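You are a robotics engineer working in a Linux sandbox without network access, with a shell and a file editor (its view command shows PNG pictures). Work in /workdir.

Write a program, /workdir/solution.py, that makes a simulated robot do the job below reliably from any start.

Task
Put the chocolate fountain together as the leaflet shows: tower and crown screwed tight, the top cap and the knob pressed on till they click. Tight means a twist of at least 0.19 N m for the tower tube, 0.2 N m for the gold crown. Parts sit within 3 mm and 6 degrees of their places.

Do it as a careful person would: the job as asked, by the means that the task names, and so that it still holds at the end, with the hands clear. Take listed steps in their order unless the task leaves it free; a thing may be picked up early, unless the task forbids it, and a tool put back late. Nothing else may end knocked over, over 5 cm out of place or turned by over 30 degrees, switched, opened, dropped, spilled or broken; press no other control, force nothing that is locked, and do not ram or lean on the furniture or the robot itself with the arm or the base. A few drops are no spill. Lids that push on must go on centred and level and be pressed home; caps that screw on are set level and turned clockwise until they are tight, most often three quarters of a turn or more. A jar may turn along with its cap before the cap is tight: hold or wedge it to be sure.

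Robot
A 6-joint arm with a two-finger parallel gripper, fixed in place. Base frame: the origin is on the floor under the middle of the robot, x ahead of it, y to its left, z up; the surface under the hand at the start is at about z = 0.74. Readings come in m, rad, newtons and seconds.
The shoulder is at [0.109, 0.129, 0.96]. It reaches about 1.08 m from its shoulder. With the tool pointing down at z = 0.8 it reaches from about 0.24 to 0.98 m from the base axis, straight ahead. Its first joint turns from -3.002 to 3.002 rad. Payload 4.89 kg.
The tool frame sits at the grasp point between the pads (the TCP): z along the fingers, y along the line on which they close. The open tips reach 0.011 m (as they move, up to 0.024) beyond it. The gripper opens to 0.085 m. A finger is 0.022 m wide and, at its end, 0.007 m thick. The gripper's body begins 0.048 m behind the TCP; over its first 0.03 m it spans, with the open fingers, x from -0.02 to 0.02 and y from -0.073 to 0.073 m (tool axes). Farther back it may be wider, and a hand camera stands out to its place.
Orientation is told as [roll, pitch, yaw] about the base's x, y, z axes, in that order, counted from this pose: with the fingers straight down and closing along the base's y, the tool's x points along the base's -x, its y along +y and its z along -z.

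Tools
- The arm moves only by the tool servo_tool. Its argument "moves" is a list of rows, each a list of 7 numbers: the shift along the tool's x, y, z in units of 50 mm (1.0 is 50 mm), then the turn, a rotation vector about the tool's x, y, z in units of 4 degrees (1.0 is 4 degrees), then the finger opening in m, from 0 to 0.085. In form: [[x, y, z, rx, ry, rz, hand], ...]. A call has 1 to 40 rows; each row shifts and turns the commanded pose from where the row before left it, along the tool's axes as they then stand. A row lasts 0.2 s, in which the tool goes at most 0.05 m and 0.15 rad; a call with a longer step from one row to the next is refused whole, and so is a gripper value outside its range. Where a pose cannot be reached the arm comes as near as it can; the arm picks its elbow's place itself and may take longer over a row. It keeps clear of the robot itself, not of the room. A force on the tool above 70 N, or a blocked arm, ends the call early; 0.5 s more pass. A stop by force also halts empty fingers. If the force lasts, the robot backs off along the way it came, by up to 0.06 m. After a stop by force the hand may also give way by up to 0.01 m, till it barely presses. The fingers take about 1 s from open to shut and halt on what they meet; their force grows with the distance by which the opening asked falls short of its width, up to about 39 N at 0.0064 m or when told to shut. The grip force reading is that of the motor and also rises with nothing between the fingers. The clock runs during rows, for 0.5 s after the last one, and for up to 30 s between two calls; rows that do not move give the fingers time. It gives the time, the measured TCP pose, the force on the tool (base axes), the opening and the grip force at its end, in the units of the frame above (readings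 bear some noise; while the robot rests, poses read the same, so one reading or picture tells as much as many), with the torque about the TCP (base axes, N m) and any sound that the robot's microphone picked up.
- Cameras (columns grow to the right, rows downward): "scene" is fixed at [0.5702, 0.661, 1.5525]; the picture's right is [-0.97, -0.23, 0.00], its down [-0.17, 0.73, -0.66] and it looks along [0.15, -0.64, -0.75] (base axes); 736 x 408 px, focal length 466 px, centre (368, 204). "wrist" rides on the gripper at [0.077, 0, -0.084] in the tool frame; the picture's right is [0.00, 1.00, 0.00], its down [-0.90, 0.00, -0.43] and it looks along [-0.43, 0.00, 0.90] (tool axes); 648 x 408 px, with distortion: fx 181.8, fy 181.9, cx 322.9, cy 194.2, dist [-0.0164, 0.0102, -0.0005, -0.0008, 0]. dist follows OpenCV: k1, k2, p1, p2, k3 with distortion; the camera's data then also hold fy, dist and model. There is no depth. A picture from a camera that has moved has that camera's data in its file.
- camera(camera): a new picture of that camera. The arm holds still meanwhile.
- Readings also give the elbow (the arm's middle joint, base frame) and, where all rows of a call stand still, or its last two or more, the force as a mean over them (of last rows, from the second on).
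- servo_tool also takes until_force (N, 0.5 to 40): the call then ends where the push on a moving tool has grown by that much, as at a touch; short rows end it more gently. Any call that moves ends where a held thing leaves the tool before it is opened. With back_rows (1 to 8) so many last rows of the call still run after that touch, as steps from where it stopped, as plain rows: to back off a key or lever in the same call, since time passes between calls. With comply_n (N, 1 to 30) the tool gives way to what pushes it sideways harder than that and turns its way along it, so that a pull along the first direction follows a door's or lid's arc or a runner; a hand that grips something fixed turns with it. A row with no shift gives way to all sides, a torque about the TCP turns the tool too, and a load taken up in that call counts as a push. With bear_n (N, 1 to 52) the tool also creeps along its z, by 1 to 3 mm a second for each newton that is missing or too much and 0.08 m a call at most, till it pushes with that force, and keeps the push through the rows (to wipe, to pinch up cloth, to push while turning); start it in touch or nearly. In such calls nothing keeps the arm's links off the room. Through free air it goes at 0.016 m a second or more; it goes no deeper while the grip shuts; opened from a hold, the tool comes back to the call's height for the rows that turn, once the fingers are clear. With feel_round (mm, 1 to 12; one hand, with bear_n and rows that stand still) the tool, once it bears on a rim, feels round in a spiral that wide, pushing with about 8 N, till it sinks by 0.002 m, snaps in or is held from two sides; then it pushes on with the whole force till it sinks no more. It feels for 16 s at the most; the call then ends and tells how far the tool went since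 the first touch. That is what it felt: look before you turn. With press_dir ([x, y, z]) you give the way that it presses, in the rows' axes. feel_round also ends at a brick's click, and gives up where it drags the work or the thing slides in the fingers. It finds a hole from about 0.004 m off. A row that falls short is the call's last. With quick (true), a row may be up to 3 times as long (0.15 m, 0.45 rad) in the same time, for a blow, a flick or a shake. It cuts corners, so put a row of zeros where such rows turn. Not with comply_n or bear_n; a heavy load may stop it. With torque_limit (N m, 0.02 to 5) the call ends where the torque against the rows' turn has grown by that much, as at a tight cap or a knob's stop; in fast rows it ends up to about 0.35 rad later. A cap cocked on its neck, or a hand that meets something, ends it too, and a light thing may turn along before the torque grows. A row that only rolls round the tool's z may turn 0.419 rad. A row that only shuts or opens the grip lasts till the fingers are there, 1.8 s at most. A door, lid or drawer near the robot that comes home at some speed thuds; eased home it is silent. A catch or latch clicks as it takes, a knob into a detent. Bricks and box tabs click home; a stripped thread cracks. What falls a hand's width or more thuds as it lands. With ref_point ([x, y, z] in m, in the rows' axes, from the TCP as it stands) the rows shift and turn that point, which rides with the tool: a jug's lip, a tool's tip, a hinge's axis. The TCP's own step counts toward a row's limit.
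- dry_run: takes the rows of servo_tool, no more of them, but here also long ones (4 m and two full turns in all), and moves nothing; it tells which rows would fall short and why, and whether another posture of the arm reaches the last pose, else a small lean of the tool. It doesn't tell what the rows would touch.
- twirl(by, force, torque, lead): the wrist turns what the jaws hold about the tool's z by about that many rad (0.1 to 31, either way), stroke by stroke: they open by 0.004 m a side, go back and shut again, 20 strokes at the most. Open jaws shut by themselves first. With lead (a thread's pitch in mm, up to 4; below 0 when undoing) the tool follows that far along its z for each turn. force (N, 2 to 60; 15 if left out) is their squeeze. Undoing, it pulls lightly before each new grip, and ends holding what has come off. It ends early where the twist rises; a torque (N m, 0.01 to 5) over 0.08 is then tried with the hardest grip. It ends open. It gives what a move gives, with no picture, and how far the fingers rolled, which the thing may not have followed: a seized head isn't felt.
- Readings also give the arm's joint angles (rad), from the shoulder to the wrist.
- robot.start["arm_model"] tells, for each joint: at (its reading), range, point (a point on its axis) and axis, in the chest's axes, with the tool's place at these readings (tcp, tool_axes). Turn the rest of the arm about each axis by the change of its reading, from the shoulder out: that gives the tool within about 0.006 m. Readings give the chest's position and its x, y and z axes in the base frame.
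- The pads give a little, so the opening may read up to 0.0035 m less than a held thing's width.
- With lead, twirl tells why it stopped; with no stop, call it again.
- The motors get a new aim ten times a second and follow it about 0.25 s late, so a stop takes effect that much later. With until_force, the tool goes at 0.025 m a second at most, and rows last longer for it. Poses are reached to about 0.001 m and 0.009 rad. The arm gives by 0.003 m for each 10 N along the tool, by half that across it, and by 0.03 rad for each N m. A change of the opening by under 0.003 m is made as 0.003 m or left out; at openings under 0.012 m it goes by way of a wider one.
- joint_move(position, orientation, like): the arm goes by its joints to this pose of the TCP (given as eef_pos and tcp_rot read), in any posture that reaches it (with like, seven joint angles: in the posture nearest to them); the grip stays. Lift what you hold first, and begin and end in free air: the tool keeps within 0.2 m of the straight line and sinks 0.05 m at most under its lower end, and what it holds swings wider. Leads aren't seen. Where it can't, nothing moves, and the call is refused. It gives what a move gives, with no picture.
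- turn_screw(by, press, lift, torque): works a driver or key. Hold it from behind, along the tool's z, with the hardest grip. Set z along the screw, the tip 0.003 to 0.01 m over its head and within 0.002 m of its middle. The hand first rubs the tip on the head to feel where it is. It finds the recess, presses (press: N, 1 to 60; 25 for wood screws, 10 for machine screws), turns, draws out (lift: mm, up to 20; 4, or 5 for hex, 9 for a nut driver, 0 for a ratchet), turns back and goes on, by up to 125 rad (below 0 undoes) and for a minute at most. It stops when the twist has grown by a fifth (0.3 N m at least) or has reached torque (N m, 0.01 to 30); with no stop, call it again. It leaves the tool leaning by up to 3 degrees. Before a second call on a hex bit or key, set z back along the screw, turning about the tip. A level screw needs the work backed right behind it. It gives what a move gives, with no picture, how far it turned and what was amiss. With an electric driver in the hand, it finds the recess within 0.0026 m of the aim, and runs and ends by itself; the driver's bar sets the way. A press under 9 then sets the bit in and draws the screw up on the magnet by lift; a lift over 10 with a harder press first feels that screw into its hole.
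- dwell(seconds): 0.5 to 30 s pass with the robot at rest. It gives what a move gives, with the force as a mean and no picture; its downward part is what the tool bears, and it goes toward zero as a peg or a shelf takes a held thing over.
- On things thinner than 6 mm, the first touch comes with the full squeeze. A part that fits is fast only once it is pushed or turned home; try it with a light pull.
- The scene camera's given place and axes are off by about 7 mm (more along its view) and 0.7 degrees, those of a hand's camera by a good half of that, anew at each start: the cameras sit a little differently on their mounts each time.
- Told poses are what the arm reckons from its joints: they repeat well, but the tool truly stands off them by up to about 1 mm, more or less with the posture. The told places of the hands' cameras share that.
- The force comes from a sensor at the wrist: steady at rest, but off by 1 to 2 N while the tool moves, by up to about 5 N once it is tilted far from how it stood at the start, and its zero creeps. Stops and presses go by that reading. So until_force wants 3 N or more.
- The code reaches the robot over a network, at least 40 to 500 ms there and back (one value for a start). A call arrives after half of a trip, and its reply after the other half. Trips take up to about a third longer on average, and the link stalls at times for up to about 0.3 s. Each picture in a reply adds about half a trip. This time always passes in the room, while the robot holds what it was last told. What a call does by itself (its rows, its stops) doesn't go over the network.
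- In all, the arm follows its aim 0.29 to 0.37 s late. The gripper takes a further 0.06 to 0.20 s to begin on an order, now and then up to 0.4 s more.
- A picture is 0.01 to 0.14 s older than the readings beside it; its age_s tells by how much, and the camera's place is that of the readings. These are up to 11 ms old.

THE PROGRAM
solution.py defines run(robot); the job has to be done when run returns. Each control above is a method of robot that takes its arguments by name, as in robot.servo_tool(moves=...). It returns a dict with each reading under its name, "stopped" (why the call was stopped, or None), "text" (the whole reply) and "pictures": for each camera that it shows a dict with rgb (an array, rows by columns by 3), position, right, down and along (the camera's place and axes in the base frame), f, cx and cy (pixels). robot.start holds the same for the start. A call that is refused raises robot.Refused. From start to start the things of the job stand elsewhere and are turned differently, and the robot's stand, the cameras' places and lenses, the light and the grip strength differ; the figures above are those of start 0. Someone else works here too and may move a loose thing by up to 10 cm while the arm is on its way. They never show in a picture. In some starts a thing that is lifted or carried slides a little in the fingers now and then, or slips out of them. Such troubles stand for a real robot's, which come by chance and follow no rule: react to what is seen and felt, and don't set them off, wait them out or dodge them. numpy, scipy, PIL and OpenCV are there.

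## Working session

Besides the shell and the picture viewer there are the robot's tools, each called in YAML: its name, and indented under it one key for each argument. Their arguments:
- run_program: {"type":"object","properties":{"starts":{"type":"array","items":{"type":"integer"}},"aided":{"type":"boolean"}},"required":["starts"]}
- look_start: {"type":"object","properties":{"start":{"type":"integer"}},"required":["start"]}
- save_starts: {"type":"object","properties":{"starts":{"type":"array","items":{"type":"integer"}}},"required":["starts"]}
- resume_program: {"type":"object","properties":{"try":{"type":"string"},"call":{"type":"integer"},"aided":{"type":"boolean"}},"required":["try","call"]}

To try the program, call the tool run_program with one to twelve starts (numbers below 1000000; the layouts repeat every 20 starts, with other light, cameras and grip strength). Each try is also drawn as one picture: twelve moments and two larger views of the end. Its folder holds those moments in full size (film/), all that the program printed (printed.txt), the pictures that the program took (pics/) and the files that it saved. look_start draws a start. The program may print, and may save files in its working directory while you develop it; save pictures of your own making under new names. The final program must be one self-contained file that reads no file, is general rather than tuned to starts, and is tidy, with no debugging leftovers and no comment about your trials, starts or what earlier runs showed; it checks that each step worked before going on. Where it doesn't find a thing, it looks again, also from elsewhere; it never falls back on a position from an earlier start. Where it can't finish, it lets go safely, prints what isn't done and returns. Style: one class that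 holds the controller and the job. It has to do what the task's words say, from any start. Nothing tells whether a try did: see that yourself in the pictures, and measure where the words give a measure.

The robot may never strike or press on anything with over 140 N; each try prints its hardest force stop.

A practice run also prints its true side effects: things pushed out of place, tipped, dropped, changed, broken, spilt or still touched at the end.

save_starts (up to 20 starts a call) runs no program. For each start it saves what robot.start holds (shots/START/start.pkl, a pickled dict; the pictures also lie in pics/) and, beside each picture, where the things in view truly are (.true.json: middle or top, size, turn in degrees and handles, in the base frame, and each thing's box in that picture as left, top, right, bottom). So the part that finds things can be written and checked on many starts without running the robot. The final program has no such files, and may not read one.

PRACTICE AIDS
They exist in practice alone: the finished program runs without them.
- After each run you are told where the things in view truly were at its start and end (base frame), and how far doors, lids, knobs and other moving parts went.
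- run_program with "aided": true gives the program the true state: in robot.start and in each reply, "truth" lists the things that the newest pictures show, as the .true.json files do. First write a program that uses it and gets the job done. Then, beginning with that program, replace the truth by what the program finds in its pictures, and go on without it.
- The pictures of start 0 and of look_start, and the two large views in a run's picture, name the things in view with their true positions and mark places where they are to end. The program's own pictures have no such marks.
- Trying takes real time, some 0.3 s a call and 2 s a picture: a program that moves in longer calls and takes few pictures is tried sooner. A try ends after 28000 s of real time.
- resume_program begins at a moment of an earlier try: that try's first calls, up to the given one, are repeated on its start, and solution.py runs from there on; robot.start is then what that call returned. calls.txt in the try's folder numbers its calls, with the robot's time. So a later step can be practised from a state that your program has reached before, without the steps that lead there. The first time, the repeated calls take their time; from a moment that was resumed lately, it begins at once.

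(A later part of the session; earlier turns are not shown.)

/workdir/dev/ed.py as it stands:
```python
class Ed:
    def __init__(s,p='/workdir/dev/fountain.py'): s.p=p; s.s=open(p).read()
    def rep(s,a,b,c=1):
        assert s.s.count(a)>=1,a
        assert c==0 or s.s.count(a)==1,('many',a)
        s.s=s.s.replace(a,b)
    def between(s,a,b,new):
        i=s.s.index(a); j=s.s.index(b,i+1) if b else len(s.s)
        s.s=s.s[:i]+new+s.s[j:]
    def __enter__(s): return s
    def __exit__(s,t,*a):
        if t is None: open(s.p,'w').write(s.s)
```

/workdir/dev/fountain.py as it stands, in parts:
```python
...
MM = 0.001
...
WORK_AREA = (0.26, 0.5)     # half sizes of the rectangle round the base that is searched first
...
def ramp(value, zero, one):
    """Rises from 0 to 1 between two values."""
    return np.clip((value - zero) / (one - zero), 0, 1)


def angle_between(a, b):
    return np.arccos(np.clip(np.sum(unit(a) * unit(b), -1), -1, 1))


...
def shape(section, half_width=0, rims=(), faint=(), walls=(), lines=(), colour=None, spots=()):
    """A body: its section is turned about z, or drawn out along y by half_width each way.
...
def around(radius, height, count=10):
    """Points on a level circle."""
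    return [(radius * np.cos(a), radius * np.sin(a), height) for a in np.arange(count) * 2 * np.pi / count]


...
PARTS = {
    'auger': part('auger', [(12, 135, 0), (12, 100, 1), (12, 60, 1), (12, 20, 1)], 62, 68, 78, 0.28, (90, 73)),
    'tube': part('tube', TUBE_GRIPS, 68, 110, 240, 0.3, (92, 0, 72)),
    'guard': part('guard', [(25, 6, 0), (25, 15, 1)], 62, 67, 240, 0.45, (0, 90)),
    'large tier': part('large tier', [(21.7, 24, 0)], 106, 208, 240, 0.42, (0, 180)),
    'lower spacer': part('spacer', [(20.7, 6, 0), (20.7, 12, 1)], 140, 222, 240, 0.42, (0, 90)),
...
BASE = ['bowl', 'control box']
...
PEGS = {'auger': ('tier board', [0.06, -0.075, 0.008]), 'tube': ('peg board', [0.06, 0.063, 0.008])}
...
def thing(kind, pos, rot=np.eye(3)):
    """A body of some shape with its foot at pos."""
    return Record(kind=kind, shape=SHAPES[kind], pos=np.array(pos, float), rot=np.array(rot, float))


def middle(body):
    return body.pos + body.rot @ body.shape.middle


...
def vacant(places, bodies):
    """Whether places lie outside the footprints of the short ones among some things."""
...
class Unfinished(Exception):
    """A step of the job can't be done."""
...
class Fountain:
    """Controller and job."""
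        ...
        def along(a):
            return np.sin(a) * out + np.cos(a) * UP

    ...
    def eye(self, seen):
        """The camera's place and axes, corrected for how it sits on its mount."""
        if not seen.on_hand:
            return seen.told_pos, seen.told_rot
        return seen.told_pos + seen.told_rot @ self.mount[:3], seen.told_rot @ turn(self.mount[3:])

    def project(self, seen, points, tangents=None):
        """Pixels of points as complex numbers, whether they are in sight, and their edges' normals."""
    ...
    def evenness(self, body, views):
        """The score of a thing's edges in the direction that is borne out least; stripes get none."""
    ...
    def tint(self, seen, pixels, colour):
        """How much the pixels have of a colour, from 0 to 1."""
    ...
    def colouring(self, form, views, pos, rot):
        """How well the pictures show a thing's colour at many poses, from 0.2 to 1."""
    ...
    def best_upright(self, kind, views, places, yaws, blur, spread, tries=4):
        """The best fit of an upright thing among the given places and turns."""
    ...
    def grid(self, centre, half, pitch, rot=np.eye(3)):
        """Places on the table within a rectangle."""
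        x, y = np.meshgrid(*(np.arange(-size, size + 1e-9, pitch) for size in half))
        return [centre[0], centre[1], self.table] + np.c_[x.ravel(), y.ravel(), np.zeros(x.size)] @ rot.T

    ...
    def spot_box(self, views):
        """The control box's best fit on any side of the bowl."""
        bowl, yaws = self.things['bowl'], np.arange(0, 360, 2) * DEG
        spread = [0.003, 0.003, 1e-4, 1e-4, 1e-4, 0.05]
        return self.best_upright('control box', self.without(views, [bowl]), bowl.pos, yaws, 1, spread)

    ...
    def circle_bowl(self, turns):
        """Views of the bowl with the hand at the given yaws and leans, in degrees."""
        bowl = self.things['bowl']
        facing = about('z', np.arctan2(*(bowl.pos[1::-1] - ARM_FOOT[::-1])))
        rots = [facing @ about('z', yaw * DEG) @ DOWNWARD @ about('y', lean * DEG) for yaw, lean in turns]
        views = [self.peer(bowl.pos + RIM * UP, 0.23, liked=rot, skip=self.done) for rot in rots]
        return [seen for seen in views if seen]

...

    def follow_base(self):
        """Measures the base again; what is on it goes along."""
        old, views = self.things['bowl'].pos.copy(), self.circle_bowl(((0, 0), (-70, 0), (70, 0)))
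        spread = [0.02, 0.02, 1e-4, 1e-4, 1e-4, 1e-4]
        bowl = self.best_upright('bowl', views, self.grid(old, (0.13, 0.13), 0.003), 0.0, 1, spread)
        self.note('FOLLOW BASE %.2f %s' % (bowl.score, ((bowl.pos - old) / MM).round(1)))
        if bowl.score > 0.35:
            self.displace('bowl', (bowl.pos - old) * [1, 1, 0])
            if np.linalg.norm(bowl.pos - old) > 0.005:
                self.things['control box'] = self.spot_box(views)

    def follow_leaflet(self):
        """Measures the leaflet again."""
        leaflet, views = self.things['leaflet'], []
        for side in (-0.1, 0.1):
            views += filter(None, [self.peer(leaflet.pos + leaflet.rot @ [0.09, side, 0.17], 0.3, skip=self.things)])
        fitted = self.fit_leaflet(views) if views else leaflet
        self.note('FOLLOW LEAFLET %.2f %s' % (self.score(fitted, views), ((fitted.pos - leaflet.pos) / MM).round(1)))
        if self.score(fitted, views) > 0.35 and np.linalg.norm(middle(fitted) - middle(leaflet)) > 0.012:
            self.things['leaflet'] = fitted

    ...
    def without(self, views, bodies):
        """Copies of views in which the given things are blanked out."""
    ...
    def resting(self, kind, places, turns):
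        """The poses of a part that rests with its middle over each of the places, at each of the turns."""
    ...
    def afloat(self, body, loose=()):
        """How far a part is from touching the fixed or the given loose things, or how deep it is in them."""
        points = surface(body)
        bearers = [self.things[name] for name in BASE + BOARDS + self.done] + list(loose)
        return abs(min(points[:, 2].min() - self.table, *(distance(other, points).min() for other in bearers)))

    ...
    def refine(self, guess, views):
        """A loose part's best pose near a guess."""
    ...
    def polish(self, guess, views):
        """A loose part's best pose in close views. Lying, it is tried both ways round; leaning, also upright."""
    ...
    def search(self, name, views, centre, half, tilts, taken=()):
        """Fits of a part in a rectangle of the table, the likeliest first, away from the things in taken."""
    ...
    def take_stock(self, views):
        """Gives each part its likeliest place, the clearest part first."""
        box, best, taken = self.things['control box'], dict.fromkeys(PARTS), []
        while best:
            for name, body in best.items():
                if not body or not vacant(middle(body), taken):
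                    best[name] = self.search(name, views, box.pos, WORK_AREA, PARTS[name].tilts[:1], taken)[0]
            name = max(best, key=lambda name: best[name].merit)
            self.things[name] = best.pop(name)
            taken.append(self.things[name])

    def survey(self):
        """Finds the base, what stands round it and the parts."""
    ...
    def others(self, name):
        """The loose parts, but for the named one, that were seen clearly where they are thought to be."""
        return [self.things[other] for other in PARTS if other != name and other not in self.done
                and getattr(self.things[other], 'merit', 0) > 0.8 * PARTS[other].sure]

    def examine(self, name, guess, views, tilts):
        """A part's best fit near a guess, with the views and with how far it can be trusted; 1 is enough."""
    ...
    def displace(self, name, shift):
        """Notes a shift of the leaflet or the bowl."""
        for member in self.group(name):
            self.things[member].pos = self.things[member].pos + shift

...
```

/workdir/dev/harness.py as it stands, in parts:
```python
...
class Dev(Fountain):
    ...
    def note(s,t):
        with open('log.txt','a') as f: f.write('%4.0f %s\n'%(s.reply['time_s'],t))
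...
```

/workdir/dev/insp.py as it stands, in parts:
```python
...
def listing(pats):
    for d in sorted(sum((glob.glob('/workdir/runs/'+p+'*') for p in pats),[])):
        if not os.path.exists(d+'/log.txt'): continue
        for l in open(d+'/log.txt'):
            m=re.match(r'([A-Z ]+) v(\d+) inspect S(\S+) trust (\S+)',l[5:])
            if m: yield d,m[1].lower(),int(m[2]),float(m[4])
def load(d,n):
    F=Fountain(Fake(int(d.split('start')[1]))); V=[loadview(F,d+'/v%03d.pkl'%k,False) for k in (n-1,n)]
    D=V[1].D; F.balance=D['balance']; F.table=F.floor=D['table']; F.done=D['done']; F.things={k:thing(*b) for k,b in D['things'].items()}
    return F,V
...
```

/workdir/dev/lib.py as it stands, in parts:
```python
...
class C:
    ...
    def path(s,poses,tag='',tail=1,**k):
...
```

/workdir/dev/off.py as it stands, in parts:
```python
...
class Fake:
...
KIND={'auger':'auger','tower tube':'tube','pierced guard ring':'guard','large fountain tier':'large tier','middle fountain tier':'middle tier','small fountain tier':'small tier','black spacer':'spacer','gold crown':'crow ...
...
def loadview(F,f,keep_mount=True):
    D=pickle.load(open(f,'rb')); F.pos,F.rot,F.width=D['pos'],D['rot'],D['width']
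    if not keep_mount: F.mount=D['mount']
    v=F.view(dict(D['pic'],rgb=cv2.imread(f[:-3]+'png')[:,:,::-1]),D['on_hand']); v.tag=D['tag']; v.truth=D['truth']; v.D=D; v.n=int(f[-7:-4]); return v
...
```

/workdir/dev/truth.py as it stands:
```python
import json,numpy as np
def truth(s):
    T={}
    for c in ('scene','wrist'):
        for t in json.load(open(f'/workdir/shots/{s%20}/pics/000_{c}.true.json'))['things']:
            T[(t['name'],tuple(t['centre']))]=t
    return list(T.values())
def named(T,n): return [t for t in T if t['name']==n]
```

```bash
cd /workdir && cp dev/fountain.py dev/fountain_v4.py && cat > /tmp/t70.py <<'E'
import sys; sys.path.insert(0,'/workdir/dev')
from insp import *
part_=int(sys.argv[1]); i=0
for d,name,n,trust in listing(['044','045','046']):
    if name not in('guard','crown') or trust<0.9: continue
    i+=1
    if i%2!=part_: continue
    F,V=load(d,n); g=F.things[name]; out=[]
    T=[t for v in V for t in v.truth or [] if KIND.get(t['name']) in('guard','crown')]
    if not T: continue
    t=min(T,key=lambda t:np.linalg.norm(middle(g)-t['centre']))
    if np.linalg.norm(middle(g)-t['centre'])>0.02: continue
    own=F.polish(g,V); c=time.process_time()
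    other=F.refine(thing('guard' if name=='crown' else 'crown',own.pos,own.rot),V); c=time.process_time()-c
    gd=own if name=='guard' else other
    gold=[]
    for v in V:
        px,vis=F.project(v,gd.pos+gd.shape.spots@gd.rot.T); gold.append((F.tint(v,px,'gold')*vis).mean())
    print(d[-12:],name,'is',KIND[t['name']],'tilt',t['tilt'],'z%.3f'%t['centre'][2],'own %.2f other %.2f'%(own.score,other.score),'gold',np.round(gold,2),'%.2fs'%c,flush=True)
E
(python3 /tmp/t70.py 0 > /tmp/o0.txt & python3 /tmp/t70.py 1 > /tmp/o1.txt; wait); cat /tmp/o0.txt /tmp/o1.txt | sort -k2,4 
```

```text
044_start128 crown is crown tilt 0 z0.761 own 0.82 other 0.54 gold [0.41 0.56] 0.04s
044_start128 crown is crown tilt 81 z0.771 own 0.72 other 0.56 gold [0.79 0.54] 0.04s
044_start128 crown is crown tilt 81 z0.771 own 0.75 other 0.55 gold [0.5  0.88] 0.04s
044_start129 crown is crown tilt 0 z0.761 own 0.80 other 0.47 gold [0.42 0.5 ] 0.05s
044_start132 crown is crown tilt 0 z0.753 own 0.78 other 0.41 gold [0.47 0.47] 0.04s
044_start132 crown is crown tilt 14 z0.758 own 0.73 other 0.46 gold [0.26 0.8 ] 0.04s
044_start132 crown is crown tilt 81 z0.764 own 0.32 other 0.35 gold [0.6  0.97] 0.05s
044_start133 crown is crown tilt 0 z0.761 own 0.84 other 0.49 gold [0.1  0.64] 0.04s
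044_start134 crown is crown tilt 0 z0.761 own 0.83 other 0.52 gold [0.45 0.6 ] 0.04s
044_start134 crown is crown tilt 0 z0.761 own 0.84 other 0.48 gold [0.53 0.01] 0.04s
044_start136 crown is crown tilt 0 z0.761 own 0.81 other 0.48 gold [0.27 0.61] 0.04s
044_start138 crown is crown tilt 0 z0.761 own 0.79 other 0.48 gold [1.   0.38] 0.04s
044_start138 crown is crown tilt 0 z0.761 own 0.82 other 0.49 gold [0.32 0.5 ] 0.04s
045_start140 crown is crown tilt 0 z0.761 own 0.84 other 0.49 gold [0.38 0.65] 0.04s
045_start141 crown is crown tilt 0 z0.761 own 0.83 other 0.49 gold [0.45 0.  ] 0.04s
045_start142 crown is crown tilt 0 z0.761 own 0.80 other 0.47 gold [0.65 0.35] 0.04s
045_start143 crown is crown tilt 0 z0.761 own 0.80 other 0.52 gold [0.78 0.4 ] 0.04s
045_start144 crown is crown tilt 15 z0.758 own 0.73 other 0.47 gold [0.96 0.8 ] 0.04s
045_start145 crown is crown tilt 0 z0.761 own 0.83 other 0.53 gold [0.32 0.65] 0.04s
045_start145 crown is crown tilt 0 z0.761 own 0.84 other 0.51 gold [0.4  0.54] 0.04s
045_start146 crown is crown tilt 0 z0.761 own 0.82 other 0.46 gold [0.43 0.  ] 0.04s
045_start147 crown is crown tilt 0 z0.761 own 0.81 other 0.46 gold [0.28 0.63] 0.04s
045_start148 crown is crown tilt 0 z0.761 own 0.84 other 0.47 gold [0.42 0.04] 0.04s
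045_start149 crown is crown tilt 0 z0.761 own 0.80 other 0.49 gold [0.44 1.  ] 0.04s
045_start150 crown is crown tilt 0 z0.761 own 0.82 other 0.47 gold [0.26 0.39] 0.04s
045_start151 crown is crown tilt 0 z0.761 own 0.76 other 0.58 gold [0.73 0.72] 0.03s
045_start151 crown is crown tilt 0 z0.761 own 0.82 other 0.51 gold [0.99 0.2 ] 0.04s
046_start152 crown is crown tilt 14 z0.758 own 0.81 other 0.47 gold [0.05 0.8 ] 0.04s
046_start153 crown is crown tilt 0 z0.761 own 0.84 other 0.48 gold [0.07 0.5 ] 0.04s
046_start154 crown is crown tilt 0 z0.761 own 0.82 other 0.48 gold [0.5 0. ] 0.04s
046_start155 crown is crown tilt 0 z0.761 own 0.85 other 0.51 gold [0.55 0.  ] 0.04s
046_start156 crown is crown tilt 0 z0.761 own 0.81 other 0.48 gold [0.22 0.62] 0.04s
046_start158 crown is crown tilt 0 z0.761 own 0.81 other 0.50 gold [0.26 0.96] 0.04s
046_start159 crown is crown tilt 0 z0.761 own 0.85 other 0.49 gold [0.39 0.6 ] 0.04s
046_start164 crown is crown tilt 15 z0.758 own 0.71 other 0.46 gold [0.85 1.  ] 0.04s
046_start164 crown is crown tilt 81 z0.764 own 0.59 other 0.46 gold [0.8  0.87] 0.03s
046_start166 crown is crown tilt 0 z0.761 own 0.84 other 0.54 gold [0.47 0.6 ] 0.04s
046_start167 crown is crown tilt 0 z0.761 own 0.80 other 0.42 gold [0.7 0. ] 0.04s
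046_start171 crown is crown tilt 0 z0.761 own 0.84 other 0.50 gold [1.   0.03] 0.04s
046_start157 guard is crown tilt 0 z0.761 own 0.49 other 0.81 gold [0.27 0.7 ] 0.04s
046_start157 guard is crown tilt 0 z0.761 own 0.53 other 0.84 gold [0.8 0. ] 0.04s
044_start128 guard is guard tilt 0 z0.761 own 0.78 other 0.47 gold [0. 0.] 0.04s
044_start128 guard is guard tilt 180 z0.753 own 0.21 other 0.25 gold [0.01 0.06] 0.04s
044_start129 guard is guard tilt 0 z0.761 own 0.82 other 0.51 gold [0. 0.] 0.04s
044_start132 guard is guard tilt 0 z0.761 own 0.79 other 0.54 gold [0. 0.] 0.05s
044_start133 guard is guard tilt 0 z0.761 own 0.79 other 0.49 gold [0. 0.] 0.04s
044_start133 guard is guard tilt 180 z0.761 own 0.44 other 0.37 gold [0. 0.] 0.04s
044_start133 guard is guard tilt 180 z0.761 own 0.45 other 0.33 gold [0. 0.] 0.05s
044_start134 guard is guard tilt 0 z0.761 own 0.82 other 0.51 gold [0. 0.] 0.04s
044_start134 guard is guard tilt 13 z0.758 own 0.25 other 0.29 gold [0.08 0.  ] 0.05s
044_start135 guard is guard tilt 0 z0.761 own 0.78 other 0.44 gold [0. 0.] 0.04s
044_start136 guard is guard tilt 0 z0.761 own 0.79 other 0.42 gold [0. 0.] 0.04s
044_start136 guard is guard tilt 0 z0.761 own 0.79 other 0.51 gold [0. 0.] 0.04s
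044_start138 guard is guard tilt 0 z0.753 own 0.65 other 0.38 gold [0.   0.22] 0.04s
044_start138 guard is guard tilt 0 z0.761 own 0.83 other 0.56 gold [0. 0.] 0.05s
045_start140 guard is guard tilt 0 z0.761 own 0.80 other 0.47 gold [0. 0.] 0.04s
045_start141 guard is guard tilt 0 z0.761 own 0.76 other 0.47 gold [0. 0.] 0.03s
045_start142 guard is guard tilt 0 z0.761 own 0.78 other 0.51 gold [0. 0.] 0.04s
045_start143 guard is guard tilt 0 z0.761 own 0.79 other 0.51 gold [0. 0.] 0.04s
045_start144 guard is guard tilt 0 z0.761 own 0.79 other 0.49 gold [0. 0.] 0.04s
045_start145 guard is guard tilt 0 z0.761 own 0.81 other 0.53 gold [0. 0.] 0.04s
045_start146 guard is guard tilt 0 z0.761 own 0.78 other 0.45 gold [0. 0.] 0.04s
045_start146 guard is guard tilt 0 z0.761 own 0.80 other 0.54 gold [0. 0.] 0.05s
045_start147 guard is guard tilt 0 z0.761 own 0.79 other 0.49 gold [0. 0.] 0.04s
045_start148 guard is guard tilt 0 z0.761 own 0.80 other 0.50 gold [0. 0.] 0.04s
045_start149 guard is guard tilt 0 z0.761 own 0.82 other 0.52 gold [0. 0.] 0.04s
045_start150 guard is guard tilt 0 z0.761 own 0.80 other 0.50 gold [0. 0.] 0.04s
045_start151 guard is guard tilt 0 z0.753 own 0.67 other 0.33 gold [0.12 0.03] 0.04s
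045_start151 guard is guard tilt 0 z0.761 own 0.75 other 0.43 gold [0. 0.] 0.04s
046_start152 guard is guard tilt 0 z0.761 own 0.81 other 0.52 gold [0. 0.] 0.04s
046_start153 guard is guard tilt 0 z0.761 own 0.74 other 0.48 gold [0. 0.] 0.04s
046_start154 guard is guard tilt 0 z0.761 own 0.80 other 0.53 gold [0. 0.] 0.04s
046_start155 guard is guard tilt 0 z0.761 own 0.80 other 0.51 gold [0. 0.] 0.04s
046_start156 guard is guard tilt 0 z0.761 own 0.76 other 0.48 gold [0. 0.] 0.04s
046_start156 guard is guard tilt 20 z0.769 own 0.57 other 0.34 gold [0. 0.] 0.04s
046_start157 guard is guard tilt 0 z0.761 own 0.66 other 0.37 gold [0. 0.] 0.04s
046_start157 guard is guard tilt 0 z0.761 own 0.72 other 0.36 gold [0. 0.] 0.04s
046_start158 guard is guard tilt 0 z0.761 own 0.80 other 0.53 gold [0. 0.] 0.04s
046_start159 guard is guard tilt 0 z0.761 own 0.83 other 0.53 gold [0. 0.] 0.04s
046_start164 guard is guard tilt 0 z0.761 own 0.76 other 0.47 gold [0. 0.] 0.04s
046_start164 guard is guard tilt 0 z0.761 own 0.80 other 0.52 gold [0. 0.] 0.04s
046_start166 guard is guard tilt 0 z0.761 own 0.81 other 0.53 gold [0. 0.] 0.04s
046_start167 guard is guard tilt 0 z0.761 own 0.80 other 0.50 gold [0. 0.] 0.04s
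046_start171 guard is guard tilt 0 z0.753 own 0.71 other 0.31 gold [0.15 0.04] 0.04s
046_start171 guard is guard tilt 0 z0.761 own 0.80 other 0.41 gold [0. 0.] 0.04s
```

```bash
cd /workdir && PYTHONPATH=dev python3 - <<'E'
from ed import Ed
with Ed() as e:
    e.rep("""ODD_TILTS = np.arange""","""LOOKALIKES = {'guard': 'crown'}              # a part without a colour of its own, and one of the same size
ODD_TILTS = np.arange""")
    e.rep("""POKES = np.array([(0, 0, 0)] + around(1.6, 0, 6) + around(3.2, 0, 12) + around(4.8, 0, 16))[:, :2] * MM""",
          """POKES = np.array([(0, 0, 0)] + around(1.6, 0, 6) + around(3.4, 0, 12))[:, :2] * MM""")
    e.rep("""    def wind(self, auger, views):""",'''    def genuine(self, body, views):
        """From 1 down to 0, the better a part's lookalike fits in its place."""
        if body.kind not in LOOKALIKES:
            return 1.0
        rival = self.refine(thing(LOOKALIKES[body.kind], body.pos, body.rot), views)
        return ramp(rival.score - body.score, 0.15, 0.0)

    def wind(self, auger, views):''')
    e.rep("""        return sorted((body for body in found if vacant(middle(body), taken)), key=lambda body: -body.merit)""",
"""        for body in found:
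            body.merit *= self.genuine(body, views)
        return sorted((body for body in found if vacant(middle(body), taken)), key=lambda body: -body.merit)""")
    e.rep("""        body.trust *= ramp(self.evenness(body, views), 0, 0.2) * ramp(self.afloat(body, self.others(name)), 0.02, 0.007)
""","""        body.trust *= ramp(self.evenness(body, views), 0, 0.2) * self.genuine(body, views)
        body.trust *= ramp(self.afloat(body, self.others(name)), 0.02, 0.007)
""")
E
cat > /tmp/t71.py <<'E'
import sys; sys.path.insert(0,'/workdir/dev')
from off import *
for r in sys.argv[1:]:
    d='/workdir/runs/'+r; F=Fountain(Fake(int(d.split('start')[1])))
    D=pickle.load(open(d+'/v013.pkl','rb')); F.mount=D['mount']; F.balance=D['balance']
    V=[loadview(F,d+'/v%03d.pkl'%i) for i in range(1,14)]
    F.things={k:thing(*b) for k,b in D['things'].items()}
    F.find_base=lambda:V[:5]; F.overview=lambda:V[5:]; F.note=print
    g=F.genuine
    def gen(b,v):
        r=g(b,v)
        if b.kind=='guard' and b.merit>0.3: print('  guard at',middle(b).round(3),'S%.2f merit %.2f rival %.2f -> %.2f'%(b.score,b.merit,F.refine(thing('crown',b.pos,b.rot),v).score,r))
        return r
    F.genuine=gen
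    F.survey()
    T=[t for v in V for t in v.truth or []]
    print(r,'; '.join('%s %.2f e%.0f'%(n,F.things[n].merit,1e3*min([np.linalg.norm(middle(F.things[n])-t['centre']) for t in T if KIND.get(t['name'])==PARTS[n].kind] or [9])) for n in PARTS),flush=True)
E
(python3 /tmp/t71.py 046_start157 046_start152 046_start153 > /tmp/o0.txt & python3 /tmp/t71.py 046_start154 046_start155 045_start141 > /tmp/o1.txt; wait); cat /tmp/o0.txt /tmp/o1.txt
```

```text
  guard at [ 0.328 -0.701  0.764] S0.67 merit 0.67 rival 0.84 -> 0.00
  guard at [ 0.554 -0.456  0.76 ] S0.66 merit 0.66 rival 0.39 -> 1.00
  guard at [ 0.522 -0.394  0.75 ] S0.61 merit 0.46 rival 0.59 -> 1.00
  guard at [ 0.207 -0.826  0.761] S0.38 merit 0.38 rival 0.31 -> 1.00
046_start157 auger 0.50 e1; tube 0.38 e1; guard 0.66 e1; large tier 0.61 e1; lower spacer 0.79 e1; middle tier 0.59 e2; upper spacer 0.72 e1; small tier 0.33 e2; crown 0.67 e2; cap 0.66 e1; knob 0.23 e1
  guard at [0.777 0.088 0.761] S0.78 merit 0.78 rival 0.44 -> 1.00
  guard at [ 0.842 -0.366  0.765] S0.45 merit 0.42 rival 0.40 -> 1.00
  guard at [0.706 0.22  0.766] S0.48 merit 0.48 rival 0.39 -> 1.00
  guard at [ 0.916 -0.242  0.758] S0.48 merit 0.48 rival 0.59 -> 0.29
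046_start152 auger 0.60 e1; tube 0.32 e0; guard 0.78 e1; large tier 0.40 e0; lower spacer 0.82 e0; middle tier 0.73 e1; upper spacer 0.81 e0; small tier 0.56 e0; crown 0.48 e0; cap 0.71 e1; knob 0.46 e1
  guard at [ 0.539 -0.533  0.76 ] S0.72 merit 0.72 rival 0.49 -> 1.00
  guard at [ 0.294 -0.807  0.767] S0.58 merit 0.58 rival 0.75 -> 0.00
  guard at [ 0.45  -0.515  0.753] S0.55 merit 0.50 rival 0.54 -> 1.00
  guard at [ 0.723 -0.494  0.755] S0.41 merit 0.35 rival 0.34 -> 1.00
046_start153 auger 0.50 e1; tube 0.34 e1; guard 0.72 e1; large tier 0.59 e2; lower spacer 0.81 e2; middle tier 0.51 e1; upper spacer 0.79 e1; small tier 0.38 e1; crown 0.45 e1; cap 0.67 e1; knob 0.46 e2
  guard at [ 0.611 -0.505  0.761] S0.74 merit 0.74 rival 0.42 -> 1.00
  guard at [ 0.369 -0.74   0.763] S0.65 merit 0.65 rival 0.83 -> 0.00
  guard at [ 0.683 -0.316  0.762] S0.44 merit 0.44 rival 0.35 -> 1.00
  guard at [ 0.763 -0.454  0.761] S0.40 merit 0.40 rival 0.36 -> 1.00
046_start154 auger 0.60 e1; tube 0.56 e1; guard 0.74 e1; large tier 0.63 e1; lower spacer 0.83 e1; middle tier 0.66 e2; upper spacer 0.81 e1; small tier 0.50 e1; crown 0.60 e1; cap 0.70 e1; knob 0.61 e1
  guard at [ 0.328 -0.772  0.764] S0.71 merit 0.71 rival 0.86 -> 0.01
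  guard at [ 0.576 -0.545  0.761] S0.74 merit 0.74 rival 0.46 -> 1.00
  guard at [ 0.304 -0.701  0.751] S0.57 merit 0.44 rival 0.61 -> 0.73
  guard at [ 0.259 -0.955  0.764] S0.38 merit 0.37 rival 0.38 -> 1.00
046_start155 auger 0.45 e0; tube 0.41 e1; guard 0.74 e0; large tier 0.53 e1; lower spacer 0.80 e1; middle tier 0.55 e2; upper spacer 0.78 e1; small tier 0.36 e1; crown 0.71 e1; cap 0.51 e1; knob 0.37 e0
  guard at [ 0.506 -0.548  0.761] S0.74 merit 0.74 rival 0.48 -> 1.00
  guard at [ 0.257 -0.773  0.765] S0.66 merit 0.66 rival 0.83 -> 0.00
  guard at [ 0.579 -0.437  0.751] S0.62 merit 0.51 rival 0.65 -> 0.82
  guard at [ 0.226 -0.884  0.764] S0.43 merit 0.43 rival 0.38 -> 1.00
045_start141 auger 0.57 e1; tube 0.32 e1; guard 0.74 e1; large tier 0.49 e1; lower spacer 0.79 e0; middle tier 0.64 e0; upper spacer 0.71 e1; small tier 0.34 e1; crown 0.63 e1; cap 0.71 e1; knob 0.51 e1
```

```bash
cd /workdir && cat > /tmp/t72.py <<'E'
# trust of each other kind at a truly different part's place
import sys; sys.path.insert(0,'/workdir/dev')
from insp import *
part_=int(sys.argv[1]); i=0
short=['guard','large tier','lower spacer','middle tier','small tier','crown','cap','knob']
for d,name,n,trust in listing(['046_start15[2-5]']):
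    if trust<1.3 or name in ('auger',): continue
    i+=1
    if i%2!=part_: continue
    F,V=load(d,n); g=F.things[name]; out=[]
    for k in F.things.values(): k.merit=0
    for o in short:
        if PARTS[o].kind==PARTS[name].kind: continue
        pos,rot=F.resting(PARTS[o].kind,middle(g)[None],np.eye(3)[None])
        b=F.examine(o,thing(PARTS[o].kind,pos[0],rot[0]),V,PARTS[o].tilts)
        if b.trust>0.6: out.append('%s %.2f(S%.2f t%.0f)'%(o,b.trust,b.score,angle_between(b.rot[:,2],UP)/DEG))
    print(d[-8:],name,'->',', '.join(out),flush=True)
E
(timeout 500 python3 /tmp/t72.py 0 > /tmp/o0.txt & timeout 500 python3 /tmp/t72.py 1 > /tmp/o1.txt; wait); cat /tmp/o0.txt /tmp/o1.txt | sort -k2,3
```

```text
start152 cap -> 
start153 cap -> 
start154 cap -> 
start154 cap -> 
start155 cap -> 
start152 crown -> lower spacer 0.86(S0.40 t1), small tier 0.63(S0.29 t15), cap 0.77(S0.41 t14)
start153 crown -> lower spacer 0.83(S0.38 t22)
start154 crown -> lower spacer 0.92(S0.39 t17), small tier 0.63(S0.30 t2), cap 0.83(S0.34 t28)
start155 crown -> lower spacer 1.01(S0.43 t21)
start152 guard -> lower spacer 1.40(S0.59 t33), small tier 0.72(S0.31 t165), cap 0.61(S0.39 t165)
start153 guard -> lower spacer 0.74(S0.49 t13), small tier 0.69(S0.35 t1)
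start154 guard -> large tier 0.60(S0.35 t3), lower spacer 1.19(S0.50 t14), middle tier 0.61(S0.36 t8), small tier 0.74(S0.41 t3)
start155 guard -> lower spacer 1.23(S0.57 t9), middle tier 0.69(S0.39 t1), small tier 0.81(S0.36 t1)
start152 knob -> cap 0.68(S0.44 t158)
start153 knob -> cap 1.05(S0.41 t9)
start154 knob -> cap 0.97(S0.39 t20)
start155 knob -> 
start155 knob -> cap 0.69(S0.37 t18)
start152 large tier -> guard 0.82(S0.37 t15), lower spacer 1.05(S0.44 t4), small tier 0.91(S0.39 t14)
start153 large tier -> guard 0.88(S0.40 t6), lower spacer 1.21(S0.51 t5), middle tier 1.10(S0.46 t4), small tier 0.98(S0.41 t5)
start154 large tier -> guard 0.99(S0.44 t2), lower spacer 0.94(S0.48 t10), middle tier 1.24(S0.52 t0), small tier 1.49(S0.62 t0)
start155 large tier -> guard 1.04(S0.47 t1), lower spacer 1.38(S0.58 t15), middle tier 1.33(S0.56 t1), small tier 1.51(S0.63 t1)
start152 lower spacer -> guard 1.32(S0.59 t0), cap 0.66(S0.46 t15)
start153 lower spacer -> large tier 0.93(S0.43 t1), small tier 0.61(S0.50 t6), cap 0.94(S0.44 t161)
start154 lower spacer -> guard 0.85(S0.41 t2), small tier 0.71(S0.31 t176)
start155 lower spacer -> 
start152 middle tier -> guard 1.28(S0.58 t15), large tier 1.27(S0.54 t1), lower spacer 0.92(S0.44 t4), small tier 1.59(S0.67 t1), cap 1.16(S0.50 t24)
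start153 middle tier -> guard 1.08(S0.49 t1), large tier 0.97(S0.41 t7), lower spacer 0.67(S0.39 t5), small tier 1.40(S0.59 t4), cap 1.32(S0.50 t172)
start154 middle tier -> guard 0.88(S0.40 t2), large tier 0.80(S0.34 t5), lower spacer 0.75(S0.43 t3), small tier 1.38(S0.58 t7)
start155 middle tier -> guard 1.03(S0.46 t1), lower spacer 0.81(S0.39 t4), small tier 1.36(S0.57 t6), cap 0.93(S0.41 t156)
start152 small tier -> guard 1.05(S0.47 t24), lower spacer 1.37(S0.58 t10), middle tier 1.17(S0.49 t0)
start153 small tier -> guard 1.16(S0.52 t11), lower spacer 1.09(S0.46 t9), middle tier 0.94(S0.39 t7), crown 0.61(S0.46 t7)
start154 small tier -> guard 1.18(S0.53 t5), large tier 0.70(S0.41 t0), lower spacer 1.15(S0.48 t31), middle tier 1.00(S0.45 t0), cap 0.95(S0.47 t163)
start155 small tier -> guard 0.91(S0.41 t1), lower spacer 0.74(S0.57 t7), middle tier 0.78(S0.40 t9)
start153 tube -> 
start154 tube -> 
start155 tube -> 
start152 upper spacer -> cap 0.75(S0.41 t132)
start153 upper spacer -> crown 0.74(S0.56 t172), cap 0.72(S0.40 t36), knob 0.60(S0.44 t160)
start154 upper spacer -> cap 0.77(S0.50 t24)
start155 upper spacer -> guard 1.10(S0.50 t3)
```

```bash
cd /workdir && cat > /tmp/t73.py <<'E'
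# rivals at true and false fits
import sys; sys.path.insert(0,'/workdir/dev')
from insp import *
part_=int(sys.argv[1]); i=0
short=['guard','large tier','lower spacer','middle tier','small tier','crown','cap','knob']
def rivals(F,b,V):
    out=[]
    for k in {PARTS[o].kind for o in short}-{b.kind}:
        pos,rot=F.resting(k,middle(b)[None],np.eye(3)[None])
        r=F.refine(thing(k,pos[0],rot[0]),V); out.append((k,r.score,r.merit,np.linalg.norm((middle(r)-middle(b))[:2])))
    return out
res=[]
for d,name,n,trust in listing(['044','046_start15[2-68-9]','046_start1[67]']):
    if trust<0.9 or name in PEGS: continue
    i+=1
    if i%2!=part_: continue
    F,V=load(d,n); g=F.things[name]
    for k in F.things.values(): k.merit=0
    b=F.polish(g,V)
    T=[t for v in V for t in v.truth or [] if KIND.get(t['name'])==b.kind]
    if not T: continue
    t=min(T,key=lambda t:np.linalg.norm(middle(b)-t['centre']))
    if np.linalg.norm(middle(b)-t['centre'])>0.004: continue
    res.append((True,d[-12:],name,name,t['tilt'],b.score,b.merit,rivals(F,b,V)))
    if '046' in d and i%3==0:
        for o in short:
            if PARTS[o].kind==b.kind: continue
            pos,rot=F.resting(PARTS[o].kind,middle(b)[None],np.eye(3)[None])
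            f=F.examine(o,thing(PARTS[o].kind,pos[0],rot[0]),V,PARTS[o].tilts[:1])
            if f.trust>0.7: res.append((False,d[-12:],name,o,f.trust,f.score,f.merit,rivals(F,f,V)))
pickle.dump(res,open('/tmp/riv%d.pkl'%part_,'wb'))
E
(timeout 560 python3 /tmp/t73.py 0 & timeout 560 python3 /tmp/t73.py 1 ; wait); python3 - <<'E'
import pickle,numpy as np
R=sum((pickle.load(open(f'/tmp/riv{k}.pkl','rb')) for k in (0,1)),[])
for mode,f in (('score',lambda s,m:s),('merit',lambda s,m:m),('both',lambda s,m:np.sqrt(max(s*m,0)))):
    for truth in (True,False):
        D=[(max(f(s,m) for k,s,m,_ in r[7])-f(r[5],r[6]),r) for r in R if r[0]==truth]
        D.sort(key=lambda x:-x[0] if truth else x[0])
        print(mode,truth,len(D),np.percentile([d for d,_ in D],[0,5,25,50,75,95,100]).round(2))
        for d,r in D[:8]: print('    %.2f'%d,r[1:5],'%.2f %.2f'%r[5:7],max(r[7],key=lambda x:f(x[1],x[2]))[0])
E
```

```text
score True 195 [-0.48 -0.39 -0.31 -0.24 -0.19 -0.12  0.1 ]
    0.10 ('044_start129', 'cap', 'cap', 180) 0.45 0.43 knob
    -0.06 ('044_start133', 'guard', 'guard', 180) 0.45 0.45 spacer
    -0.06 ('044_start136', 'small tier', 'small tier', 11) 0.66 0.59 spacer
    -0.08 ('044_start128', 'knob', 'knob', 87) 0.52 0.30 cap
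    -0.09 ('046_start164', 'large tier', 'large tier', 6) 0.61 0.55 knob
    -0.10 ('046_start166', 'small tier', 'small tier', 0) 0.67 0.52 spacer
    -0.10 ('044_start138', 'middle tier', 'middle tier', 7) 0.71 0.67 small tier
    -0.12 ('046_start159', 'large tier', 'large tier', 0) 0.76 0.69 small tier
score False 59 [-0.    0.06  0.19  0.27  0.35  0.42  0.43]
    -0.00 ('046_start164', 'large tier', 'lower spacer', np.float64(1.2654434673526693)) 0.62 0.28 large tier
    0.04 ('046_start159', 'small tier', 'lower spacer', np.float64(0.8298135157403189)) 0.57 0.37 small tier
    0.06 ('046_start153', 'small tier', 'lower spacer', np.float64(1.1744149628705032)) 0.49 0.38 small tier
    0.06 ('046_start156', 'small tier', 'guard', np.float64(1.0723425870443068)) 0.48 0.44 small tier
    0.09 ('046_start152', 'small tier', 'guard', np.float64(1.1224872513540751)) 0.51 0.51 small tier
    0.11 ('046_start164', 'large tier', 'small tier', np.float64(1.0361692815749413)) 0.44 0.40 large tier
    0.11 ('046_start156', 'small tier', 'lower spacer', np.float64(1.0538120180293873)) 0.44 0.35 small tier
    0.11 ('046_start159', 'small tier', 'guard', np.float64(1.0660608154823463)) 0.48 0.48 small tier
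merit True 195 [-0.62 -0.56 -0.39 -0.22 -0.15  0.02  0.07]
    0.07 ('046_start153', 'knob', 'knob', 0) 0.74 0.13 cap
    0.07 ('046_start155', 'small tier', 'small tier', 9) 0.60 0.34 guard
    0.07 ('046_start154', 'crown', 'crown', 0) 0.82 0.37 guard
    0.05 ('046_start159', 'small tier', 'small tier', 8) 0.61 0.41 guard
    0.05 ('046_start158', 'knob', 'knob', 0) 0.75 0.13 cap
    0.05 ('046_start153', 'crown', 'crown', 0) 0.84 0.43 guard
    0.04 ('046_start155', 'crown', 'crown', 0) 0.85 0.39 guard
    0.03 ('044_start136', 'knob', 'knob', 0) 0.82 0.14 cap
merit False 59 [-0.09 -0.06  0.14  0.26  0.4   0.59  0.64]
    -0.09 ('046_start152', 'small tier', 'guard', np.float64(1.1224872513540751)) 0.51 0.51 small tier
    -0.07 ('046_start153', 'knob', 'cap', np.float64(1.0534851857972116)) 0.41 0.21 knob
    -0.06 ('046_start158', 'knob', 'cap', np.float64(1.0451091595300328)) 0.40 0.19 knob
    -0.06 ('046_start156', 'small tier', 'guard', np.float64(1.0723425870443068)) 0.48 0.44 small tier
    -0.06 ('046_start159', 'small tier', 'guard', np.float64(1.0660608154823463)) 0.48 0.48 small tier
    -0.01 ('046_start156', 'knob', 'cap', np.float64(0.8612915511400439)) 0.38 0.18 guard
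    0.03 ('046_start153', 'small tier', 'guard', np.float64(1.1255760611706487)) 0.51 0.51 small tier
    0.04 ('046_start159', 'small tier', 'lower spacer', np.float64(0.8298135157403189)) 0.57 0.37 small tier
both True 195 [-0.52 -0.48 -0.37 -0.24 -0.17 -0.1  -0.02]
    -0.02 ('046_start153', 'knob', 'knob', 0) 0.74 0.13 cap
    -0.03 ('046_start155', 'small tier', 'small tier', 9) 0.60 0.34 guard
    -0.03 ('046_start159', 'small tier', 'small tier', 8) 0.61 0.41 guard
    -0.04 ('046_start158', 'knob', 'knob', 0) 0.75 0.13 cap
    -0.08 ('046_start153', 'small tier', 'small tier', 7) 0.63 0.55 guard
    -0.09 ('046_start156', 'knob', 'knob', 0) 0.80 0.16 cap
    -0.10 ('046_start159', 'large tier', 'large tier', 0) 0.76 0.69 small tier
    -0.10 ('044_start136', 'knob', 'knob', 0) 0.82 0.14 cap
both False 59 [-0.01  0.02  0.15  0.26  0.37  0.5   0.53]
    -0.01 ('046_start152', 'small tier', 'guard', np.float64(1.1224872513540751)) 0.51 0.51 small tier
    -0.01 ('046_start156', 'small tier', 'guard', np.float64(1.0723425870443068)) 0.48 0.44 small tier
    0.02 ('046_start159', 'small tier', 'guard', np.float64(1.0660608154823463)) 0.48 0.48 small tier
    0.02 ('046_start153', 'knob', 'cap', np.float64(1.0534851857972116)) 0.41 0.21 knob
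    0.04 ('046_start158', 'knob', 'cap', np.float64(1.0451091595300328)) 0.40 0.19 knob
    0.04 ('046_start159', 'small tier', 'lower spacer', np.float64(0.8298135157403189)) 0.57 0.37 small tier
    0.07 ('046_start153', 'small tier', 'lower spacer', np.float64(1.1744149628705032)) 0.49 0.38 guard
    0.08 ('046_start153', 'small tier', 'guard', np.float64(1.1255760611706487)) 0.51 0.51 small tier
```

```bash
cd /workdir && PYTHONPATH=dev python3 - <<'E'
from ed import Ed
with Ed() as e:
    e.rep("""LOOKALIKES = {'guard': 'crown'}              # a part without a colour of its own, and one of the same size
""","")
    e.rep('''        """From 1 down to 0, the better a part's lookalike fits in its place."""
        if body.kind not in LOOKALIKES:
            return 1.0
        rival = self.refine(thing(LOOKALIKES[body.kind], body.pos, body.rot), views)
        return ramp(rival.score - body.score, 0.15, 0.0)
''','''        """From 1 down to 0, the better a part of another kind fits in a short part's place."""
        kinds, best = {PARTS[name].kind for name in PARTS if name not in self.done} - {body.kind, *PEGS}, 0.0
        for kind in () if body.kind in PEGS else kinds:
            pos, rot = self.resting(kind, middle(body)[None], np.eye(3)[None])
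            rival = self.refine(thing(kind, pos[0], rot[0]), views)
            if self.colouring(rival.shape, views, rival.pos[None], rival.rot[None])[0] > 0.3:
                best = max(best, rival.score)
        return ramp(best - body.score, 0.15, 0.0)
''')
    e.rep("""        for body in found:
            body.merit *= self.genuine(body, views)
""","")
    e.rep("""                    best[name] = self.search(name, views, box.pos, WORK_AREA, PARTS[name].tilts[:1], taken)[0]
""","""                    found = self.search(name, views, box.pos, WORK_AREA, PARTS[name].tilts[:1], taken)[:3]
                    for body in found:
                        body.merit *= 1 if body.shape.colour else self.genuine(body, views)
                    best[name] = max(found, key=lambda body: body.merit)
""")
    # base lost
    e.between('''    def follow_base(self):''','''    def follow_leaflet(self):''','''    def follow_base(self):
        """Measures the base again, from further sides if need be; what is on it goes along."""
        old, spread = self.things['bowl'].pos.copy(), [0.02, 0.02, 1e-4, 1e-4, 1e-4, 1e-4]
        for turns in (((0, 0), (-70, 0), (70, 0)), ((0, 35), (-120, 0), (120, 0))):
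            views = self.circle_bowl(turns)
            clear = self.without(views, []) 
            bowl = self.best_upright('bowl', views, self.grid(old, (0.13, 0.13), 0.003), 0.0, 1, spread)
            self.note('FOLLOW BASE %.2f %s' % (bowl.score, ((bowl.pos - old) / MM).round(1)))
            if bowl.score > 0.35:
                self.displace('bowl', (bowl.pos - old) * [1, 1, 0])
                if np.linalg.norm(bowl.pos - old) > 0.005:
                    self.things['control box'] = self.spot_box(views)
                return
        raise Unfinished('the base is no longer where it stood')

''')
    e.rep("""            clear = self.without(views, []) \n""","")
E
sed -n '/def between/,/^$/p' dev/ed.py; grep -n "def follow_leaflet" dev/fountain.py; grep -h "FOLLOW BASE" runs/0[34]*/log.txt | awk '{print $4}' | sort -n | tr '\n' ' '; grep -h "passed its limit\|blocked" runs/0[34]*/log.txt | wc -l;  grep -l "passed its limit\|blocked" runs/0[34]*/log.txt; grep -h -o "stopped in row [0-9]*: [a-z ]*" runs/0[234]*/log.txt | sed 's/row [0-9]*//' | sort | uniq -c
```

```text
    def between(s,a,b,new):
        i=s.s.index(a); j=s.s.index(b,i+1) if b else len(s.s)
        s.s=s.s[:i]+new+s.s[j:]
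    def __enter__(s): return s
    def __exit__(s,t,*a):
        if t is None: open(s.p,'w').write(s.s)
969:    def follow_leaflet(self):
0.09 0.54 0.55 0.55 0.55 0.56 0.56 0.57 0.57 0.58 0.58 0.58 0.58 0.59 0.59 0.60 0.60 0.60 0.60 0.60 0.60 0.61 0.61 0.61 0.61 0.62 0.62 0.62 0.62 0.62 0.68 0.69 0.72 0.72 0.72 0.74 0.74 0.76 0.77 0.80 0.82 13
runs/031_start11/log.txt
runs/031_start31/log.txt
runs/033_start51/log.txt
runs/044_start129/log.txt
runs/046_start157/log.txt
      1 stopped in : it sank and bears again
      4 stopped in : the arm was blocked 
    109 stopped in : the force on the tool changed by as much as was asked
      9 stopped in : the force on the tool passed its limit at 
     40 stopped in : the held thing left the tool
```

```bash
cd /workdir && for r in 031_start11 031_start31 033_start51 044_start129; do echo == $r; grep -B3 -A3 "passed its limit\|blocked" runs/$r/log.txt | cut -c1-230; done
```

```text
== 031_start11
 437 SMALL TIER v56 inspect S0.69 trust 1.65 err [ 0.1  0.4 -0.5] tilt 8.9/9
 462 TOW leaflet by [-0.022  0.299 -0.   ] of [-0.02   0.299 -0.001] w 0.0030 F [-0.5  0.   0. ]
 470 standoff 0.65 of 0.69
 474 > pick small tier p[0.9175, -0.5315, 0.82] F[-0.5, 2.0, -1.4] w0.0696 ['the upper arm leant on something, up to 80 N', 'hardest press of base, trunk or arm so far: 79 N', 'stops so far: 1', 'stopped in row 2: the arm was bloc
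 476 NOT PICKED lean 52 w 0.0696 fall 0 c4.0 slack 0
 479 SMALL TIER v59 inspect S0.67 trust 1.60 err [ 0.2  0.6 -0.6] tilt 9.1/9
 482 standoff 0.65 of 0.67
 483 > pick small tier p[0.901, -0.5406, 0.8155] F[-0.1, 2.2, -1.3] w0.0692 ['the upper arm leant on something, up to 76 N', 'hardest press of base, trunk or arm so far: 79 N', 'stops so far: 2', 'stopped in row 2: the arm was blo
 491 picked lean 68 w 0.0433 fall 0 c5.8 slack 0
 495 kept 0.78 err [ 0.6  0.6 -0.5] tilt 0.4/1 slid 0.78 x0.99 err [ 0.6  0.6 -0.4] tilt 0.4/1
 495 bowl 0.00 n 0 moved [0. 0. 0.]
== 031_start31
 455 SMALL TIER v57 inspect S0.61 trust 1.45 err [-0.2 -0.4  0.2] tilt 8.9/9
 480 TOW leaflet by [-0.019  0.299 -0.   ] of [-0.02   0.299 -0.001] w 0.0028 F [-0.1 -0.4 -0.6]
 488 standoff 0.58 of 0.61
 492 > pick small tier p[0.9169, -0.5328, 0.823] F[0.0, -0.4, -0.5] w0.07 ['the upper arm leant on something, up to 82 N', 'hardest press of base, trunk or arm so far: 81 N', 'stops so far: 1', 'stopped in row 2: the arm was block
 493 NOT PICKED lean 52 w 0.0700 fall 0 c3.7 slack 0
 496 SMALL TIER v60 inspect S0.61 trust 1.45 err [-0.5 -0.4 -0.6] tilt 8.9/9
 499 standoff 0.58 of 0.61
== 033_start51
 247 picked lean 15 w 0.0500 fall 0 c0.7 PARKS slack 0
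 247 PARK guard
 254 kept 0.59 err [ 0.4 -1.1  0.8] tilt 0.4/1 slid 0.60 x1.00 err [ 0.5 -1.1  1. ] tilt 0.5/1
 259 > carry guard p[0.9571, -0.0835, 0.7887] F[0.3, -0.6, 0.1] w0.05 ['the forearm leant on something, up to 75 N', 'hardest press of base, trunk or arm so far: 75 N', 'stops so far: 1', 'stopped in row 5: the arm was blocked (fo
 266 GUARD v32 inspect S0.79 trust 1.75 err [-0.1 -0.8  0.5] tilt 0.2/0
 271 standoff 0.68 of 0.79
 280 picked lean -45 w 0.0496 fall 0 c1.6 slack 0
== 044_start129
 864 NOT PICKED lean 38 w 0.0413 fall 0 c3.1 slack 0
 869 CAP v99 inspect S0.51 trust 1.33 err [-0.8 -0.7 10.1] tilt 10.6/180
 874 standoff 0.51 of 0.51
 880 > pick cap p[0.3758, -0.5757, 0.792] F[-3.4, -0.2, 0.8] w0.0 ['mean force: [-4.09, -0.96, -2.21]', 'stopped in row 1: the force on the tool passed its limit at 70 N (the readings are from after the stop); the c']
 884 NOT PICKED lean 52 w 0.0413 fall 0 c4.0 slack 0
 888 CAP v102 inspect S0.58 trust 1.53 err [-0.6 -0.8  8.7] tilt 14.0/180
 892 standoff 0.41 of 0.58
```

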